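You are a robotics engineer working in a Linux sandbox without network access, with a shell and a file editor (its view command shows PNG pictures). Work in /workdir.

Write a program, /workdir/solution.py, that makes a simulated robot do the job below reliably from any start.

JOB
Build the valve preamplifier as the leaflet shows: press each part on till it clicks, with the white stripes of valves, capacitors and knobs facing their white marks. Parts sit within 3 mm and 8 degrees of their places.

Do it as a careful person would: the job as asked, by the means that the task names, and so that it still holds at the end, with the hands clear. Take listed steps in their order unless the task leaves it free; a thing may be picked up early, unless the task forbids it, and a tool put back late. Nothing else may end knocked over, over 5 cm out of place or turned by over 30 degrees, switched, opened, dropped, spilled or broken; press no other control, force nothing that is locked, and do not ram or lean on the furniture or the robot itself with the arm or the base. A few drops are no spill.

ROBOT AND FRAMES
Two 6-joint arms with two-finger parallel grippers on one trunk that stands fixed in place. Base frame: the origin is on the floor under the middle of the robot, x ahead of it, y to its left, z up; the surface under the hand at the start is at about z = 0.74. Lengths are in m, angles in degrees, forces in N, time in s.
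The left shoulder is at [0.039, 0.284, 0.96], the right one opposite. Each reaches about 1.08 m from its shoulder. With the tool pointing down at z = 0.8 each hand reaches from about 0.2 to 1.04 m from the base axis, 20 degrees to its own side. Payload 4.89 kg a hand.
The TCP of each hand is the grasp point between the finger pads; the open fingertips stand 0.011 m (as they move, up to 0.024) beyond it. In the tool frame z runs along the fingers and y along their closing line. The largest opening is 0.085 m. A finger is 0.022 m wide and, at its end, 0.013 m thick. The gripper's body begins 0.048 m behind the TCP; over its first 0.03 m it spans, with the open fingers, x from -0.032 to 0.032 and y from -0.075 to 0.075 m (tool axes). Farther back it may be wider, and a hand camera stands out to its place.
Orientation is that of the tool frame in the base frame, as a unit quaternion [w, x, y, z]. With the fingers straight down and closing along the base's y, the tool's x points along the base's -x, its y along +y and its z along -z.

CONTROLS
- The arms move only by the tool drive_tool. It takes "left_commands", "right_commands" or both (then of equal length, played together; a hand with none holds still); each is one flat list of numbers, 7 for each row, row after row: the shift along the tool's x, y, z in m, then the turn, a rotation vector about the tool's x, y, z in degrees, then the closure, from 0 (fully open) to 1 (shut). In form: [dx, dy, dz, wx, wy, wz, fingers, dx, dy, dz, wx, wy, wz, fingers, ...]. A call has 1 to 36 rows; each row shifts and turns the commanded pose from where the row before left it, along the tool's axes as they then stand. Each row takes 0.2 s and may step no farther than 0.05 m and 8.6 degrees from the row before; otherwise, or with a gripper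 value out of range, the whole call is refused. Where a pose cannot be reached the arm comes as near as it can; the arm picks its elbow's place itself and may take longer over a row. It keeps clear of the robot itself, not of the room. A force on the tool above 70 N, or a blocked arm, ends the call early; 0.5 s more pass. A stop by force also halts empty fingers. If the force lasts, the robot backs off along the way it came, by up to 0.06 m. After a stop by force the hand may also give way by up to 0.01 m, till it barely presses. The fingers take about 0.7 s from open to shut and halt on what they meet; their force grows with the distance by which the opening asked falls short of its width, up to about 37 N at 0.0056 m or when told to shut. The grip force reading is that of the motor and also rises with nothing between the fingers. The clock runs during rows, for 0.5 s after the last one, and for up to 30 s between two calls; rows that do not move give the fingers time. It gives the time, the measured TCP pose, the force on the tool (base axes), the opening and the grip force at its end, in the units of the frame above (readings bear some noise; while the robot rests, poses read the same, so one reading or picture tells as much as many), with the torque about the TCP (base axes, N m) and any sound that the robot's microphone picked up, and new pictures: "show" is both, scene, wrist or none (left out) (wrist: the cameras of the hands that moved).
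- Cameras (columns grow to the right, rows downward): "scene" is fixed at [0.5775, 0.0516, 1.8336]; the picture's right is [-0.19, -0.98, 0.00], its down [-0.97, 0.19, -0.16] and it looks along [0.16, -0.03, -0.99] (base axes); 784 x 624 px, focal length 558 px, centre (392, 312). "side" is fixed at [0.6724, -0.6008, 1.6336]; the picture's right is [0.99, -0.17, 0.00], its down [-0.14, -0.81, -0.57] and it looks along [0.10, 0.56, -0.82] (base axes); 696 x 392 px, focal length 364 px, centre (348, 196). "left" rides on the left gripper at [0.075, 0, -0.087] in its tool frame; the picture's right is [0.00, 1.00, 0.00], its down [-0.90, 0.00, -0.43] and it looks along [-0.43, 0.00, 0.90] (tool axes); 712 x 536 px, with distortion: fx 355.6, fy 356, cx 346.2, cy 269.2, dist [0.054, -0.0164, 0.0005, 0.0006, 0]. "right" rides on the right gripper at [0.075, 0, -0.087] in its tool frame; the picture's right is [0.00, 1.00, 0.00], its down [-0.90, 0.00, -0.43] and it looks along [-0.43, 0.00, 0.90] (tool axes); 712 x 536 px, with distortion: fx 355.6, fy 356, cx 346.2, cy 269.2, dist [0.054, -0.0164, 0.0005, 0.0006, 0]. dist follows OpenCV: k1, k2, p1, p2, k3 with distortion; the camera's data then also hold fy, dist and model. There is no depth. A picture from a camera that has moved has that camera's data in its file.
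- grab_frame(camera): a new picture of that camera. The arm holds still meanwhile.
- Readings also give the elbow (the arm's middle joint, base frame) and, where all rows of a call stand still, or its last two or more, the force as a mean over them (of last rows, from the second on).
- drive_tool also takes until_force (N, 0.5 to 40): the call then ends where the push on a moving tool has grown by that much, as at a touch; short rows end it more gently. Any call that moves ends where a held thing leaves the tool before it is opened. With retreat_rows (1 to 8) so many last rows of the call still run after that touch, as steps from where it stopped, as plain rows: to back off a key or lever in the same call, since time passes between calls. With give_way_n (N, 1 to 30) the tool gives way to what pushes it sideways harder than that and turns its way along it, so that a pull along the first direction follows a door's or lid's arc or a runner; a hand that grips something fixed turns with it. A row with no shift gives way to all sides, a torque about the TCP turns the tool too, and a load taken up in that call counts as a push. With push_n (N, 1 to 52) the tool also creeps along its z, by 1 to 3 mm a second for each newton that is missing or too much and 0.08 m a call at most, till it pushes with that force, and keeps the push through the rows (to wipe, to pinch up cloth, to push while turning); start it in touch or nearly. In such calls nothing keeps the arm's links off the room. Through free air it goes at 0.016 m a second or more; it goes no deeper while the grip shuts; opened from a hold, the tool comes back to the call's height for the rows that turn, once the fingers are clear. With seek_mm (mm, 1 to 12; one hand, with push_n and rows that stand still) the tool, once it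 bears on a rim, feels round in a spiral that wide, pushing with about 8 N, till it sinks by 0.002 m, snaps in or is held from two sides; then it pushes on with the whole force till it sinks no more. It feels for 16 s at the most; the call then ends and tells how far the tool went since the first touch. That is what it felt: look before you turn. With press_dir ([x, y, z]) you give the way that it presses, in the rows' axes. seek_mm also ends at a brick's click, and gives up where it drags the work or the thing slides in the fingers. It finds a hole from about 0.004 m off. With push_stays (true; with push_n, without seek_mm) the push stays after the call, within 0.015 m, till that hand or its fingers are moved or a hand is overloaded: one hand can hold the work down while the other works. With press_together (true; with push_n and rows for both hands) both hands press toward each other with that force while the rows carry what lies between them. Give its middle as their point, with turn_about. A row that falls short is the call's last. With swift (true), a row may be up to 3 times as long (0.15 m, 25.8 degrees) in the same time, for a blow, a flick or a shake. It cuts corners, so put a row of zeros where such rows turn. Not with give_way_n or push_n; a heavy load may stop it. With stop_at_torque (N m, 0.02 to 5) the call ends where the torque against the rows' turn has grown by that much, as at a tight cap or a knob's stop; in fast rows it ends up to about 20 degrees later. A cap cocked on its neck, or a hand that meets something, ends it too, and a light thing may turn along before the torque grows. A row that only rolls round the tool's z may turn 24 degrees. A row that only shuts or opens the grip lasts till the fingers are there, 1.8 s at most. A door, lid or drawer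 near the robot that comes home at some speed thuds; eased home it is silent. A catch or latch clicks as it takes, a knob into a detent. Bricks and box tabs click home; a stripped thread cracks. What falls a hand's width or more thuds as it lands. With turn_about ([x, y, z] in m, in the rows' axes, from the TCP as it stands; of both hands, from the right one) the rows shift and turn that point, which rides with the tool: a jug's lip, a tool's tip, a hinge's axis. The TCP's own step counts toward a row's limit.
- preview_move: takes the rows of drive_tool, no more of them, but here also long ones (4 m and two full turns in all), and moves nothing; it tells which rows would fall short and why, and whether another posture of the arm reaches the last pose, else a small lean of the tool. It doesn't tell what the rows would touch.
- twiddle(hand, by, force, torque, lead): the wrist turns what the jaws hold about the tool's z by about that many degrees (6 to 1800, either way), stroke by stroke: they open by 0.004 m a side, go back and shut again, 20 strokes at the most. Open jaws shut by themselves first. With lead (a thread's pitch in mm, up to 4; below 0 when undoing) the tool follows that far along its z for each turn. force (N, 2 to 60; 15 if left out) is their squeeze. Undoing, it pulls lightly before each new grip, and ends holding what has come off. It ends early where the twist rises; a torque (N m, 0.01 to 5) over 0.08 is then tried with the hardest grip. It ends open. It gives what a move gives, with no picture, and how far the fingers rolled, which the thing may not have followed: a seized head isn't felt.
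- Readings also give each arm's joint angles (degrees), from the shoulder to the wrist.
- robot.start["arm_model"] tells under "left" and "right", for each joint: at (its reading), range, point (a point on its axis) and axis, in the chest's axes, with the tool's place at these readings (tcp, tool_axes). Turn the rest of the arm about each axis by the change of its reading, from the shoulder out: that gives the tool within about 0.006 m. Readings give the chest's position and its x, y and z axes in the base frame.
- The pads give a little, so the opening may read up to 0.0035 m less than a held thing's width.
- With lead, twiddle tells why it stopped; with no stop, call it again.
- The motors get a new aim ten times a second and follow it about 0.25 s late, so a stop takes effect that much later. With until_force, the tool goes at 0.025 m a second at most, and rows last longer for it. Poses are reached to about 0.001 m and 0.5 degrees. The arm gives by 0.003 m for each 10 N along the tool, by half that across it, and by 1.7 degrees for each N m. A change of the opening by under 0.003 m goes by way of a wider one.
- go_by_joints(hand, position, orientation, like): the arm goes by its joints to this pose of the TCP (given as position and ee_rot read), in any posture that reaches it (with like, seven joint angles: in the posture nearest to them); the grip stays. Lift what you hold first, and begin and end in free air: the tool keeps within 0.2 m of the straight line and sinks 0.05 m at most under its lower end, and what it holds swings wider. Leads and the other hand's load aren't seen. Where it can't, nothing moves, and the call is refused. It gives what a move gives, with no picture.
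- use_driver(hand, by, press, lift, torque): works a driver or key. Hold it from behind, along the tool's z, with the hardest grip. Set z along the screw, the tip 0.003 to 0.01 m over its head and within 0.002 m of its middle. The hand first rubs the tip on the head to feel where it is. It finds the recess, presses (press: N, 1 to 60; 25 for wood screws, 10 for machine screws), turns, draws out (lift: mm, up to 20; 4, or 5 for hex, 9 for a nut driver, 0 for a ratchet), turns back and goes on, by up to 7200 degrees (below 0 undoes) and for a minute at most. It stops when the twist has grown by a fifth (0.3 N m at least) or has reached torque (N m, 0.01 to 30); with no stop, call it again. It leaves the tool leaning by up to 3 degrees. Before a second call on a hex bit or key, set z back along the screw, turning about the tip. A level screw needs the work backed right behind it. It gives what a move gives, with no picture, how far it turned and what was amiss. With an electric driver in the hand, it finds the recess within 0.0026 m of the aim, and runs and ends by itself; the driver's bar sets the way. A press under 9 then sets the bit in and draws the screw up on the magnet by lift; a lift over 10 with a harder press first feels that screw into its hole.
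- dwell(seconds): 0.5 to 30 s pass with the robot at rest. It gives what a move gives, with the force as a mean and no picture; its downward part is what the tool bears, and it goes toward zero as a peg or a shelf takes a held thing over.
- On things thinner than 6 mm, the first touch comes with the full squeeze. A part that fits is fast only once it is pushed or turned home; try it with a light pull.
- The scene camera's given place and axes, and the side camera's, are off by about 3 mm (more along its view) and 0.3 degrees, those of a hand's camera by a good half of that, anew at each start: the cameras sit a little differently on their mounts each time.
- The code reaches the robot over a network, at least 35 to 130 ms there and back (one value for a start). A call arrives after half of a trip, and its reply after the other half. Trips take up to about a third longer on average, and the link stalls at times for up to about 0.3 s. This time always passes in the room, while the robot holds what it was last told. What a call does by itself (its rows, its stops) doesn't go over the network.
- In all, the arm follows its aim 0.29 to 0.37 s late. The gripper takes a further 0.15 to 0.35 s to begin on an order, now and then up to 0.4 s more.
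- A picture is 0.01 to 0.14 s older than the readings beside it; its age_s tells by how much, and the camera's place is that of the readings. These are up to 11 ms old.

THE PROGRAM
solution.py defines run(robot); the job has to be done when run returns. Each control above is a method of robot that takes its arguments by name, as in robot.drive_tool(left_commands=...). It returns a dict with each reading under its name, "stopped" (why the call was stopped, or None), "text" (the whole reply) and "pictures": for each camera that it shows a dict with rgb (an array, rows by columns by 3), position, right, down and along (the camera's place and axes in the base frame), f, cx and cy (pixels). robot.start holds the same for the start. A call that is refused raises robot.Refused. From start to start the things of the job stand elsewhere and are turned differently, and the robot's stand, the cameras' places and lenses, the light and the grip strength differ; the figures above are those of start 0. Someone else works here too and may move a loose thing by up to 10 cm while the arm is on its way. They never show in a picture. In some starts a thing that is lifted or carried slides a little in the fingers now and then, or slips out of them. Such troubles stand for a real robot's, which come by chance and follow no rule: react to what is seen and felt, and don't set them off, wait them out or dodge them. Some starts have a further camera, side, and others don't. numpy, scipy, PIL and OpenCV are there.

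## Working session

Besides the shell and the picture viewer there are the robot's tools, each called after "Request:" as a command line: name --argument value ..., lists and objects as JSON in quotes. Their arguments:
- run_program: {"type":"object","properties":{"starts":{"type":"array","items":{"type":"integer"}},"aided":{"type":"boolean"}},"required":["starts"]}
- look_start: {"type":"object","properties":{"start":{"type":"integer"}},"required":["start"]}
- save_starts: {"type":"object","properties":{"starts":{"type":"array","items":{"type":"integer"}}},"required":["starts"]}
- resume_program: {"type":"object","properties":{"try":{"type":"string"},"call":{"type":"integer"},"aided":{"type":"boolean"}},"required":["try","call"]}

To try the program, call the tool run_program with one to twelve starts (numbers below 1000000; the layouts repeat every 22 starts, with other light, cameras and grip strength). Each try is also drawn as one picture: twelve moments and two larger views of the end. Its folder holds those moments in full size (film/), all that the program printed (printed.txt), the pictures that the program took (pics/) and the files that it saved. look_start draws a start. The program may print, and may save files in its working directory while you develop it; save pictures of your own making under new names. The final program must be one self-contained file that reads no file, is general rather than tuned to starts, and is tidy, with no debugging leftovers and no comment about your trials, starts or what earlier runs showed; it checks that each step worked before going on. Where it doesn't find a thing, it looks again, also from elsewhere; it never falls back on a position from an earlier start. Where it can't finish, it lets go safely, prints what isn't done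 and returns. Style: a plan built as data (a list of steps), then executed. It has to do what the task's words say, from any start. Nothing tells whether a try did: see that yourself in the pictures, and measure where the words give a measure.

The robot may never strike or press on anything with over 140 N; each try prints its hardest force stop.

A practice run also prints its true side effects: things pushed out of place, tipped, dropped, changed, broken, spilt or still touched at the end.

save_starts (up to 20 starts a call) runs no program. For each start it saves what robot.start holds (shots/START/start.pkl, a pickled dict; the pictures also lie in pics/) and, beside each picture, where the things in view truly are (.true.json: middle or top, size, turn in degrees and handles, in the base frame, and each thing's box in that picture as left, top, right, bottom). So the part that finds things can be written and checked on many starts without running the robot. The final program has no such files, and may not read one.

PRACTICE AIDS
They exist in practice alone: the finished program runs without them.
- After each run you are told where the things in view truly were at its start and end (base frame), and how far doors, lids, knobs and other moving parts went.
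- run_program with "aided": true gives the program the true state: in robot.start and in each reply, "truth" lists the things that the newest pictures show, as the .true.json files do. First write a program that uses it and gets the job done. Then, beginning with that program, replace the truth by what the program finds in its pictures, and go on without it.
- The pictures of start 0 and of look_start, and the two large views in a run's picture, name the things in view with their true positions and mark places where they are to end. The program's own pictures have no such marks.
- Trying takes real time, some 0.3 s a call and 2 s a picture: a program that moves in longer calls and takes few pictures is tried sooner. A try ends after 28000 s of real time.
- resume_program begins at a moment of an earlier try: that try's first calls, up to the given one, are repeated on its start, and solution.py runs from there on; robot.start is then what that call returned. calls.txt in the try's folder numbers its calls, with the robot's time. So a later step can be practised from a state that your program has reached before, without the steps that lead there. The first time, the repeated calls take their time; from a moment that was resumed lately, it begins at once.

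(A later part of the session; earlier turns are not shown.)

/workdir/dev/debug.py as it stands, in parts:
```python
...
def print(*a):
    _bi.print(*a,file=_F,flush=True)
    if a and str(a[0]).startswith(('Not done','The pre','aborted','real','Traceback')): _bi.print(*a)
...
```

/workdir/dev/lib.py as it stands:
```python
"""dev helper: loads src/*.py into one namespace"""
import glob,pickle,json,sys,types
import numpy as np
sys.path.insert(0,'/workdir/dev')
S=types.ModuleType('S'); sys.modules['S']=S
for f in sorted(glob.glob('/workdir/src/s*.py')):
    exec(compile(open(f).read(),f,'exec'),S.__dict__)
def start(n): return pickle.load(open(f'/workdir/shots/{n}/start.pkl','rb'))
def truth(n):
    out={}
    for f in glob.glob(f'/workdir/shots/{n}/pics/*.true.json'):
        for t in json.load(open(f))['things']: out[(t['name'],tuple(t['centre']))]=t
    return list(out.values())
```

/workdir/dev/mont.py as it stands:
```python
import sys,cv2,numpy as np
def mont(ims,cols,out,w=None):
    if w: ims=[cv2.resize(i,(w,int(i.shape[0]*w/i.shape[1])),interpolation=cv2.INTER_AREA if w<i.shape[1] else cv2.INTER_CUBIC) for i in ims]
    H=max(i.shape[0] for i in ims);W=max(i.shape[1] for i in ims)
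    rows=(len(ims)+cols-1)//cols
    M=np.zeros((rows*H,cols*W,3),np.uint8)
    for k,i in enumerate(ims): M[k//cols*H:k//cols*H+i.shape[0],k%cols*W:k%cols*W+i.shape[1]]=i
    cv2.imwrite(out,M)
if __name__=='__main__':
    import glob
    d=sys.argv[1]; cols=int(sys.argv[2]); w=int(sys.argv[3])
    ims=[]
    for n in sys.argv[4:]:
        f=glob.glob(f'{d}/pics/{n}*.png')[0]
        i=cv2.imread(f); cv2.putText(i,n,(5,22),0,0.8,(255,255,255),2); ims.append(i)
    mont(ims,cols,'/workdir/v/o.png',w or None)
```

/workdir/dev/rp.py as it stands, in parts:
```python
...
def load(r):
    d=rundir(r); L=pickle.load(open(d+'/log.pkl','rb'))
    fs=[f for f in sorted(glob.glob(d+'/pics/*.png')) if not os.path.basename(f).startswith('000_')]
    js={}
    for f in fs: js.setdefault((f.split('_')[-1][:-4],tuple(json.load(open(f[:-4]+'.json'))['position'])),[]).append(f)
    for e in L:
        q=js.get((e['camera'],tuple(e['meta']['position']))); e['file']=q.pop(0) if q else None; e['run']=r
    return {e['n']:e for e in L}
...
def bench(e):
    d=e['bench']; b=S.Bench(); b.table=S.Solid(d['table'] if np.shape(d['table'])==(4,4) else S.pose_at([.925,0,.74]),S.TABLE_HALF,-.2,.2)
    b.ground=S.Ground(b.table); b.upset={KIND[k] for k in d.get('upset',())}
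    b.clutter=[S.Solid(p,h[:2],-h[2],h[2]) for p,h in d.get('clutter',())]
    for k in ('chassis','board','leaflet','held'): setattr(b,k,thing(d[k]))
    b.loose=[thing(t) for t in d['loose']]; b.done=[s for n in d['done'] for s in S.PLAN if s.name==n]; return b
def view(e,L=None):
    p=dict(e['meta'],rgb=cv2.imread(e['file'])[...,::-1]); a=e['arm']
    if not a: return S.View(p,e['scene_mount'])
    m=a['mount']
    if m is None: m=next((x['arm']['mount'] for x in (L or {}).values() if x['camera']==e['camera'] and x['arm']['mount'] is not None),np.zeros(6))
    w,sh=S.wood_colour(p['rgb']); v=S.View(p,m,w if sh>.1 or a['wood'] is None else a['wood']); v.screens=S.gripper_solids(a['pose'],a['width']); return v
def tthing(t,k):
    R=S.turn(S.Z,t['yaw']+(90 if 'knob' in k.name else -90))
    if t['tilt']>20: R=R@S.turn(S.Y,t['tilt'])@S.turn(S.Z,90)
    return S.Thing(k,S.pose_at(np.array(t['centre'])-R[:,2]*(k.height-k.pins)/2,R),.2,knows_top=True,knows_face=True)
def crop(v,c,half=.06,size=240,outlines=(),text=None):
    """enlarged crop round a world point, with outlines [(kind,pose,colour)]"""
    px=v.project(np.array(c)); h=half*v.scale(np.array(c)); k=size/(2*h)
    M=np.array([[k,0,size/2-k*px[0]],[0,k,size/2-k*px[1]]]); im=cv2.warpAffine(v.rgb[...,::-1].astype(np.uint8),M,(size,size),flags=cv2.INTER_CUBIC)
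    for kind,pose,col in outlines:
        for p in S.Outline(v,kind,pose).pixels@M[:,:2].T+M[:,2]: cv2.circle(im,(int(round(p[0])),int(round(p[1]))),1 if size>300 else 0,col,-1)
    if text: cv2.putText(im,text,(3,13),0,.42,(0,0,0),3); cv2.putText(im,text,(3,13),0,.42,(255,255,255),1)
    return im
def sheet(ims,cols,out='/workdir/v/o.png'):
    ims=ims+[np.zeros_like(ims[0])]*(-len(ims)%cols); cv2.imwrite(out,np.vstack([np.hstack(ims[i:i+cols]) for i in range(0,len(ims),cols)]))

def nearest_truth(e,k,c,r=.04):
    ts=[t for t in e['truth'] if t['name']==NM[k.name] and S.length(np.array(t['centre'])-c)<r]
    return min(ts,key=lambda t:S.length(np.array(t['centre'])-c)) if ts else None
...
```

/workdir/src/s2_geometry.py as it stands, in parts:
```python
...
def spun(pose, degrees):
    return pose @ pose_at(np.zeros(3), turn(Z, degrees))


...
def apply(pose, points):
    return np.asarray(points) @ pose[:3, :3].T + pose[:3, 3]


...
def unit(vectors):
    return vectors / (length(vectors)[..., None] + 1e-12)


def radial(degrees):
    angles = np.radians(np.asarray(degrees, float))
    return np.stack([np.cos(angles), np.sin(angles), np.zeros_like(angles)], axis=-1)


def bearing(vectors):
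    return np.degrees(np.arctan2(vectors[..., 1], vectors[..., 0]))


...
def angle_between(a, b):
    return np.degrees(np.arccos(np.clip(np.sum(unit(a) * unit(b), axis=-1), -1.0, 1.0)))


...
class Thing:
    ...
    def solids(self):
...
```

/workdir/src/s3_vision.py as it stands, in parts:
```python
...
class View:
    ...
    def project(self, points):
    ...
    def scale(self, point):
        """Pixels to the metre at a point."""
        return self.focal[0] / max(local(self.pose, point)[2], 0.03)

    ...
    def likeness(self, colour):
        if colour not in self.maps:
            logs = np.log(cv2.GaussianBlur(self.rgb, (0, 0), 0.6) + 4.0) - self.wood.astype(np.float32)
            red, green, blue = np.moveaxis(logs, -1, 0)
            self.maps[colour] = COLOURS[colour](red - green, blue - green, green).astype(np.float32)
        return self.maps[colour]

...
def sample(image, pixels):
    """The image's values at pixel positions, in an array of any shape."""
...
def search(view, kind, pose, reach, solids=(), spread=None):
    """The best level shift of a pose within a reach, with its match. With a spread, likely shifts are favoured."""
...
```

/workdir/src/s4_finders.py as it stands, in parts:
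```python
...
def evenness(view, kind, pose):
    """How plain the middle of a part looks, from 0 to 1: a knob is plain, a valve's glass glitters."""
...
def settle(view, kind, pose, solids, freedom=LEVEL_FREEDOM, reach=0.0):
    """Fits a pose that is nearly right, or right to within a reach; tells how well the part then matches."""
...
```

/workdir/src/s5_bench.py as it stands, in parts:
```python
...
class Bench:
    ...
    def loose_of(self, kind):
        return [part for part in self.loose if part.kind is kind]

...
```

```bash
cd /workdir; dev/dv <<'E'
from rp import *
k=S.BLACK_KNOB; ims=[]
for r,n in (((19,163),347),((24,197),428),((18,175),251),((19,175),355),((26,219),275),((18,162),254),((22,165),84),((19,157),34),((26,221),51)):
    L=load(r); e=L[n]; b=bench(e); v=view(e,L)
    p=min(b.loose_of(k),key=lambda p:S.angle_between(v.eye-p.centre,S.Z)); t=nearest_truth(e,k,p.centre); P=tthing(t,k).pose; sol=b.solids(p,b.board)
    sc,P=S.settle(v,k,S.search(v,k,P,.004,sol)[1],sol); px=v.project(S.apply(P,.009*S.RING+[0,0,.02]))
    lg=np.median(S.sample(np.log(v.rgb+4).astype(np.float32),px),axis=0)-v.wood
    print(r,n,e['by'][1],'%.2f'%sc,'red %.2f blue %.2f light %.2f'%(lg[0]-lg[1],lg[2]-lg[1],lg[1]),'dark %.2f grey %.2f'%tuple(np.median(S.sample(v.likeness(c),px)) for c in ('dark','grey')),np.exp(v.wood).round(),'even %.2f'%S.evenness(v,k,P))
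    ims.append(crop(v,p.centre,.04,200,[(k,P,(0,255,0))],str(n)))
sheet(ims,9)
E
```

```text
(19, 163) 347 approach 0.55 red -0.05 blue 0.20 light -1.33 dark 1.00 grey 0.36 [193. 137.  92.] even 0.00
(24, 197) 428 approach 0.55 red -0.18 blue 0.35 light -1.02 dark 1.00 grey 1.00 [150. 109.  68.] even 0.00
(18, 175) 251 approach 0.48 red -0.19 blue 0.30 light -1.11 dark 1.00 grey 1.00 [133.  94.  62.] even 0.00
(19, 175) 355 approach 0.55 red -0.19 blue 0.34 light -1.02 dark 1.00 grey 1.00 [138.  95.  61.] even 0.16
(26, 219) 275 approach 0.62 red -0.21 blue 0.39 light -0.95 dark 1.00 grey 1.00 [159. 114.  76.] even 0.21
(18, 162) 254 inspect 0.62 red -0.08 blue 0.24 light -1.28 dark 1.00 grey 0.57 [152. 115.  77.] even 0.94
(22, 165) 84 deliver 0.58 red -0.19 blue 0.33 light -1.09 dark 1.00 grey 1.00 [138. 102.  67.] even 1.00
(19, 157) 34 inspect 0.71 red -0.29 blue 0.38 light -0.36 dark 0.28 grey 1.00 [168. 133.  95.] even 1.00
(26, 221) 51 inspect 0.81 red -0.29 blue 0.39 light -0.21 dark 0.00 grey 1.00 [151. 113.  76.] even 1.00
```

View /workdir/v/o.png

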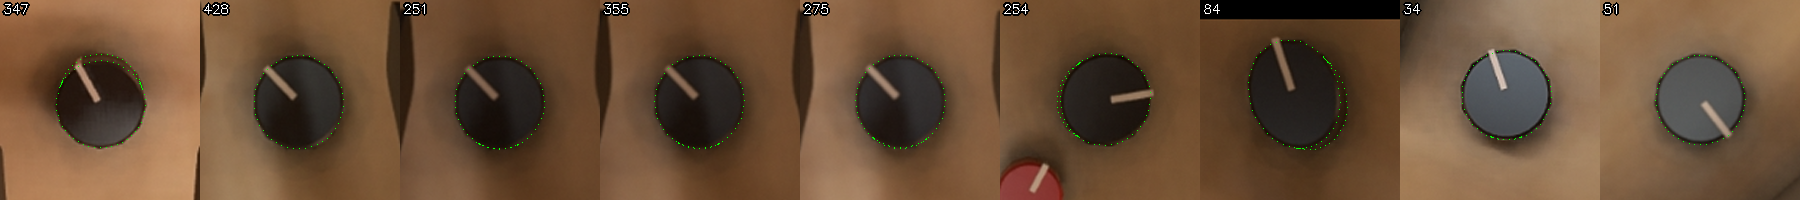

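```bash
cd /workdir; dev/dv <<'E'
from rp import *
import inspect
C=[c for c in pickle.load(open('/tmp/stripes.pkl','rb')) if c['kind']=='valve' and c['a'] is None and c['ref'] is not None and len(c['blank']) and np.sum(np.array(c['blank'])@c['ref']>np.cos(np.radians(10)))>11]
print(len(C)); ims=[]; k=S.VALVE
for c in C[:24]:
    e=c['e']; v=view(e); P=c['pose']; P=S.spun(P,S.bearing(c['ref']@P[:3,:3])); t=c['t']
    mid=S.apply(P,[0,0,.012]); im=crop(v,mid,.03,230,[(k,P,(0,255,0))],'%d/%d'%(c['r'][1],c['n'])); h=.03*v.scale(mid)
    lat=np.array([-.0039,-.00115,0,.00115,.0039]); pts=S.radial(np.degrees(lat/.0153))[None]*.0153+np.linspace(.003,S.VALVE_BASE-.003,8)[:,None,None]*S.Z
    px=v.project(S.apply(P,pts)); val=S.sample(np.log(v.rgb+12)[...,1],px)
    for x in ((px[[0,-1],2]-v.project(mid))*115/h+115): cv2.circle(im,tuple(int(i) for i in x),2,(0,0,255),-1)
    ims.append(im); print(c['r'],c['n'],'peak %.2f'%c['peak'],'d %.2f'%c['dist'],'err',(1000*(S.apply(P,[0,0,(k.height-k.pins)/2])-t['centre'])).round(),t['tilt'],'facing %.2f'%(S.unit(v.eye-mid)@P[:3,0]))
sheet(ims,8)
E
```

```text
24
(18, 154) 33 peak 0.00 d 0.21 err [-12. -10.   0.] 0 facing 0.76
(18, 156) 22 peak 0.00 d 0.21 err [12. -5.  0.] 0 facing 0.72
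(18, 158) 28 peak 0.00 d 0.29 err [-10.  12.   0.] 0 facing 0.75
(18, 158) 44 peak 0.00 d 0.25 err [-1. 13.  1.] 0 facing 0.71
(18, 160) 20 peak 0.00 d 0.21 err [ 1. -8.  0.] 0 facing 0.73
(18, 162) 38 peak 0.00 d 0.25 err [-17.  -5.   0.] 0 facing 0.73
(19, 163) 40 peak 0.03 d 0.25 err [-6. 13.  0.] 0 facing 0.81
(22, 176) 39 peak 0.00 d 0.21 err [-10. -13.   0.] 0 facing 0.60
(24, 182) 22 peak 0.00 d 0.21 err [-12.  -6.   0.] 0 facing 0.58
(26, 217) 20 peak 0.00 d 0.25 err [15.  5.  0.] 0 facing 0.67
(26, 221) 134 peak 0.00 d 0.21 err [ -7. -10.   0.] 0 facing 0.69
(18, 159) 26 peak 0.00 d 0.25 err [-10.  -6.   0.] 0 facing 0.81
(18, 161) 30 peak 0.00 d 0.25 err [ -8. -12.   0.] 0 facing 0.70
(18, 161) 55 peak 0.00 d 0.27 err [ -6. -10.   0.] 0 facing 0.71
(18, 163) 40 peak 0.00 d 0.25 err [-6. 12.  0.] 0 facing 0.81
(19, 175) 24 peak 0.00 d 0.21 err [ -2. -13.   0.] 0 facing 0.65
(22, 166) 27 peak 0.00 d 0.22 err [ -4. -13.   0.] 0 facing 0.74
(22, 166) 29 peak 0.00 d 0.25 err [ -1. -10.   0.] 0 facing 0.77
(22, 168) 27 peak 0.00 d 0.25 err [ -5. -14.   0.] 0 facing 0.72
(24, 190) 26 peak 0.00 d 0.25 err [ -6. -11.   0.] 0 facing 0.73
(24, 196) 34 peak 0.00 d 0.21 err [-9.  9.  0.] 0 facing 0.77
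(26, 210) 26 peak 0.00 d 0.21 err [-12.   6.   0.] 0 facing 0.73
(26, 214) 29 peak 0.03 d 0.25 err [  2. -10.   0.] 0 facing 0.80
(26, 220) 36 peak 0.00 d 0.24 err [-14.  -8.   0.] 0 facing 0.77
```

View /workdir/v/o.png

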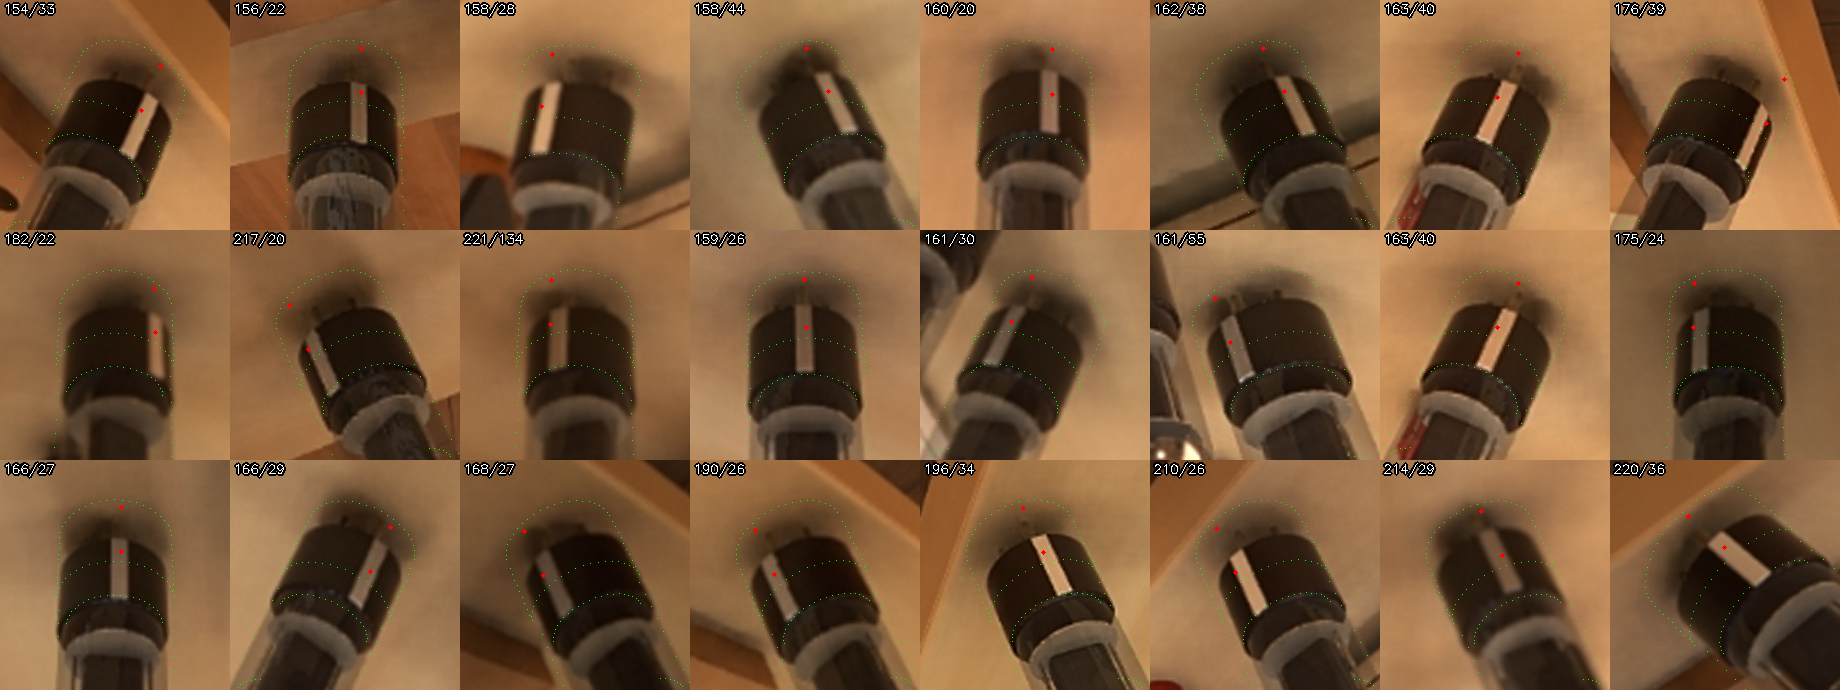

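Request:
save_starts --starts '[1000,1001,1002,1003,1004,1005,1006,1007,1008,1009,1010,1011,1012,1013,1014,1015,1016,1017,1018,1019]'

```text
shots/1000: start.pkl, pics/000_scene.true.json, pics/000_right.true.json, pics/000_left.true.json, pics/000_side.true.json
shots/1001: start.pkl, pics/000_scene.true.json, pics/000_right.true.json, pics/000_left.true.json, pics/000_side.true.json
shots/1002: start.pkl, pics/000_scene.true.json, pics/000_right.true.json, pics/000_left.true.json, pics/000_side.true.json
shots/1003: start.pkl, pics/000_scene.true.json, pics/000_right.true.json, pics/000_left.true.json, pics/000_side.true.json
shots/1004: start.pkl, pics/000_scene.true.json, pics/000_right.true.json, pics/000_left.true.json, pics/000_side.true.json
shots/1005: start.pkl, pics/000_scene.true.json, pics/000_right.true.json, pics/000_left.true.json, pics/000_side.true.json
shots/1006: start.pkl, pics/000_scene.true.json, pics/000_right.true.json, pics/000_left.true.json, pics/000_side.true.json
shots/1007: start.pkl, pics/000_scene.true.json, pics/000_right.true.json, pics/000_left.true.json, pics/000_side.true.json
shots/1008: start.pkl, pics/000_scene.true.json, pics/000_right.true.json, pics/000_left.true.json, pics/000_side.true.json
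shots/1009: start.pkl, pics/000_scene.true.json, pics/000_right.true.json, pics/000_left.true.json, pics/000_side.true.json
shots/1010: start.pkl, pics/000_scene.true.json, pics/000_right.true.json, pics/000_left.true.json, pics/000_side.true.json
shots/1011: start.pkl, pics/000_scene.true.json, pics/000_right.true.json, pics/000_left.true.json, pics/000_side.true.json
shots/1012: start.pkl, pics/000_scene.true.json, pics/000_right.true.json, pics/000_left.true.json, pics/000_side.true.json
shots/1013: start.pkl, pics/000_scene.true.json, pics/000_right.true.json, pics/000_left.true.json, pics/000_side.true.json
shots/1014: start.pkl, pics/000_scene.true.json, pics/000_right.true.json, pics/000_left.true.json, pics/000_side.true.json
shots/1015: start.pkl, pics/000_scene.true.json, pics/000_right.true.json, pics/000_left.true.json, pics/000_side.true.json
shots/1016: start.pkl, pics/000_scene.true.json, pics/000_right.true.json, pics/000_left.true.json, pics/000_side.true.json
shots/1017: start.pkl, pics/000_scene.true.json, pics/000_right.true.json, pics/000_left.true.json, pics/000_side.true.json
shots/1018: start.pkl, pics/000_scene.true.json, pics/000_right.true.json, pics/000_left.true.json, pics/000_side.true.json
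shots/1019: start.pkl, pics/000_scene.true.json, pics/000_right.true.json, pics/000_left.true.json, pics/000_side.true.json
```

Request:
save_starts --starts '[1020,1021,1022,1023,1024,1025,1026,1027,1028,1029,1030,1031,1032,1033,1034,1035,1036,1037,1038,1039]'

```text
shots/1020: start.pkl, pics/000_scene.true.json, pics/000_right.true.json, pics/000_left.true.json, pics/000_side.true.json
shots/1021: start.pkl, pics/000_scene.true.json, pics/000_right.true.json, pics/000_left.true.json, pics/000_side.true.json
shots/1022: start.pkl, pics/000_scene.true.json, pics/000_right.true.json, pics/000_left.true.json, pics/000_side.true.json
shots/1023: start.pkl, pics/000_scene.true.json, pics/000_right.true.json, pics/000_left.true.json, pics/000_side.true.json
shots/1024: start.pkl, pics/000_scene.true.json, pics/000_right.true.json, pics/000_left.true.json, pics/000_side.true.json
shots/1025: start.pkl, pics/000_scene.true.json, pics/000_right.true.json, pics/000_left.true.json, pics/000_side.true.json
shots/1026: start.pkl, pics/000_scene.true.json, pics/000_right.true.json, pics/000_left.true.json, pics/000_side.true.json
shots/1027: start.pkl, pics/000_scene.true.json, pics/000_right.true.json, pics/000_left.true.json, pics/000_side.true.json
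shots/1028: start.pkl, pics/000_scene.true.json, pics/000_right.true.json, pics/000_left.true.json, pics/000_side.true.json
shots/1029: start.pkl, pics/000_scene.true.json, pics/000_right.true.json, pics/000_left.true.json, pics/000_side.true.json
shots/1030: start.pkl, pics/000_scene.true.json, pics/000_right.true.json, pics/000_left.true.json, pics/000_side.true.json
shots/1031: start.pkl, pics/000_scene.true.json, pics/000_right.true.json, pics/000_left.true.json, pics/000_side.true.json
shots/1032: start.pkl, pics/000_scene.true.json, pics/000_right.true.json, pics/000_left.true.json, pics/000_side.true.json
shots/1033: start.pkl, pics/000_scene.true.json, pics/000_right.true.json, pics/000_left.true.json, pics/000_side.true.json
shots/1034: start.pkl, pics/000_scene.true.json, pics/000_right.true.json, pics/000_left.true.json, pics/000_side.true.json
shots/1035: start.pkl, pics/000_scene.true.json, pics/000_right.true.json, pics/000_left.true.json, pics/000_side.true.json
shots/1036: start.pkl, pics/000_scene.true.json, pics/000_right.true.json, pics/000_left.true.json, pics/000_side.true.json
shots/1037: start.pkl, pics/000_scene.true.json, pics/000_right.true.json, pics/000_left.true.json, pics/000_side.true.json
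shots/1038: start.pkl, pics/000_scene.true.json, pics/000_right.true.json, pics/000_left.true.json, pics/000_side.true.json
shots/1039: start.pkl, pics/000_scene.true.json, pics/000_right.true.json, pics/000_left.true.json, pics/000_side.true.json
```

Request:
save_starts --starts '[1040,1041,1042,1043,1044,1045,1046,1047,1048,1049,1050,1051,1052,1053,1054,1055,1056,1057,1058,1059]'

```text
shots/1040: start.pkl, pics/000_scene.true.json, pics/000_right.true.json, pics/000_left.true.json, pics/000_side.true.json
shots/1041: start.pkl, pics/000_scene.true.json, pics/000_right.true.json, pics/000_left.true.json, pics/000_side.true.json
shots/1042: start.pkl, pics/000_scene.true.json, pics/000_right.true.json, pics/000_left.true.json, pics/000_side.true.json
shots/1043: start.pkl, pics/000_scene.true.json, pics/000_right.true.json, pics/000_left.true.json, pics/000_side.true.json
shots/1044: start.pkl, pics/000_scene.true.json, pics/000_right.true.json, pics/000_left.true.json, pics/000_side.true.json
shots/1045: start.pkl, pics/000_scene.true.json, pics/000_right.true.json, pics/000_left.true.json, pics/000_side.true.json
shots/1046: start.pkl, pics/000_scene.true.json, pics/000_right.true.json, pics/000_left.true.json, pics/000_side.true.json
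shots/1047: start.pkl, pics/000_scene.true.json, pics/000_right.true.json, pics/000_left.true.json, pics/000_side.true.json
shots/1048: start.pkl, pics/000_scene.true.json, pics/000_right.true.json, pics/000_left.true.json, pics/000_side.true.json
shots/1049: start.pkl, pics/000_scene.true.json, pics/000_right.true.json, pics/000_left.true.json, pics/000_side.true.json
shots/1050: start.pkl, pics/000_scene.true.json, pics/000_right.true.json, pics/000_left.true.json, pics/000_side.true.json
shots/1051: start.pkl, pics/000_scene.true.json, pics/000_right.true.json, pics/000_left.true.json, pics/000_side.true.json
shots/1052: start.pkl, pics/000_scene.true.json, pics/000_right.true.json, pics/000_left.true.json, pics/000_side.true.json
shots/1053: start.pkl, pics/000_scene.true.json, pics/000_right.true.json, pics/000_left.true.json, pics/000_side.true.json
shots/1054: start.pkl, pics/000_scene.true.json, pics/000_right.true.json, pics/000_left.true.json, pics/000_side.true.json
shots/1055: start.pkl, pics/000_scene.true.json, pics/000_right.true.json, pics/000_left.true.json, pics/000_side.true.json
shots/1056: start.pkl, pics/000_scene.true.json, pics/000_right.true.json, pics/000_left.true.json, pics/000_side.true.json
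shots/1057: start.pkl, pics/000_scene.true.json, pics/000_right.true.json, pics/000_left.true.json, pics/000_side.true.json
shots/1058: start.pkl, pics/000_scene.true.json, pics/000_right.true.json, pics/000_left.true.json, pics/000_side.true.json
shots/1059: start.pkl, pics/000_scene.true.json, pics/000_right.true.json, pics/000_left.true.json, pics/000_side.true.json
```

```bash
cd /workdir; ls; ls src dev; wc -l src/*.py solution.py; cat dev/build.py
```

```text
dev
pics
runs
shots
solution.py
src
start0
t2.py
tools_mont.py
v
dev:
ba0.py
build.py
cal0.pkl
cam.py
colstat.py
debug.py
dv
e1.py
ed.py
kin.py
lg.sh
lib.py
mont.py
rp.py
t_big.py
t_cal.py
t_drop.py
t_edge.py
t_end.py
t_f.py
t_gloss.py
t_grey.py
t_hand.py
t_held.py
t_knob.py
t_knob2.py
t_knob3.py
t_knob4.py
t_lean.py
t_lean2.py
t_loc.py
t_nudge.py
t_parts.py
t_plan.py
t_rev.py
t_scene.py
t_seq.py
t_slip.py
t_stance.py
t_stripe.py
t_stripe2.py
t_w.py
top.py
x1.py
x2.py
x3.py
x4.py
xb.py
xch.py
xlib.py

src:
s1_head.py
s2_geometry.py
s3_vision.py
s4_finders.py
s5_bench.py
s6_planner.py
s7_arm.py
s8_builder.py
   109 src/s1_head.py
   346 src/s2_geometry.py
   379 src/s3_vision.py
   370 src/s4_finders.py
   210 src/s5_bench.py
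   463 src/s6_planner.py
   143 src/s7_arm.py
   383 src/s8_builder.py
  2407 solution.py
  4810 total
import glob,sys
text='\n\n'.join(open(f).read().strip('\n')+'\n' for f in sorted(glob.glob('/workdir/src/s*.py')))
if len(sys.argv)>1:
    text+='\n\n_FIRST,_LAST=%s,%s\n'%tuple((sys.argv[2:]+['0','14'][len(sys.argv)-2:])[:2])+open('/workdir/dev/debug.py').read()
open('/workdir/solution.py','w').write(text); compile(text,'solution.py','exec'); print(text.count('\n'),'lines')
```

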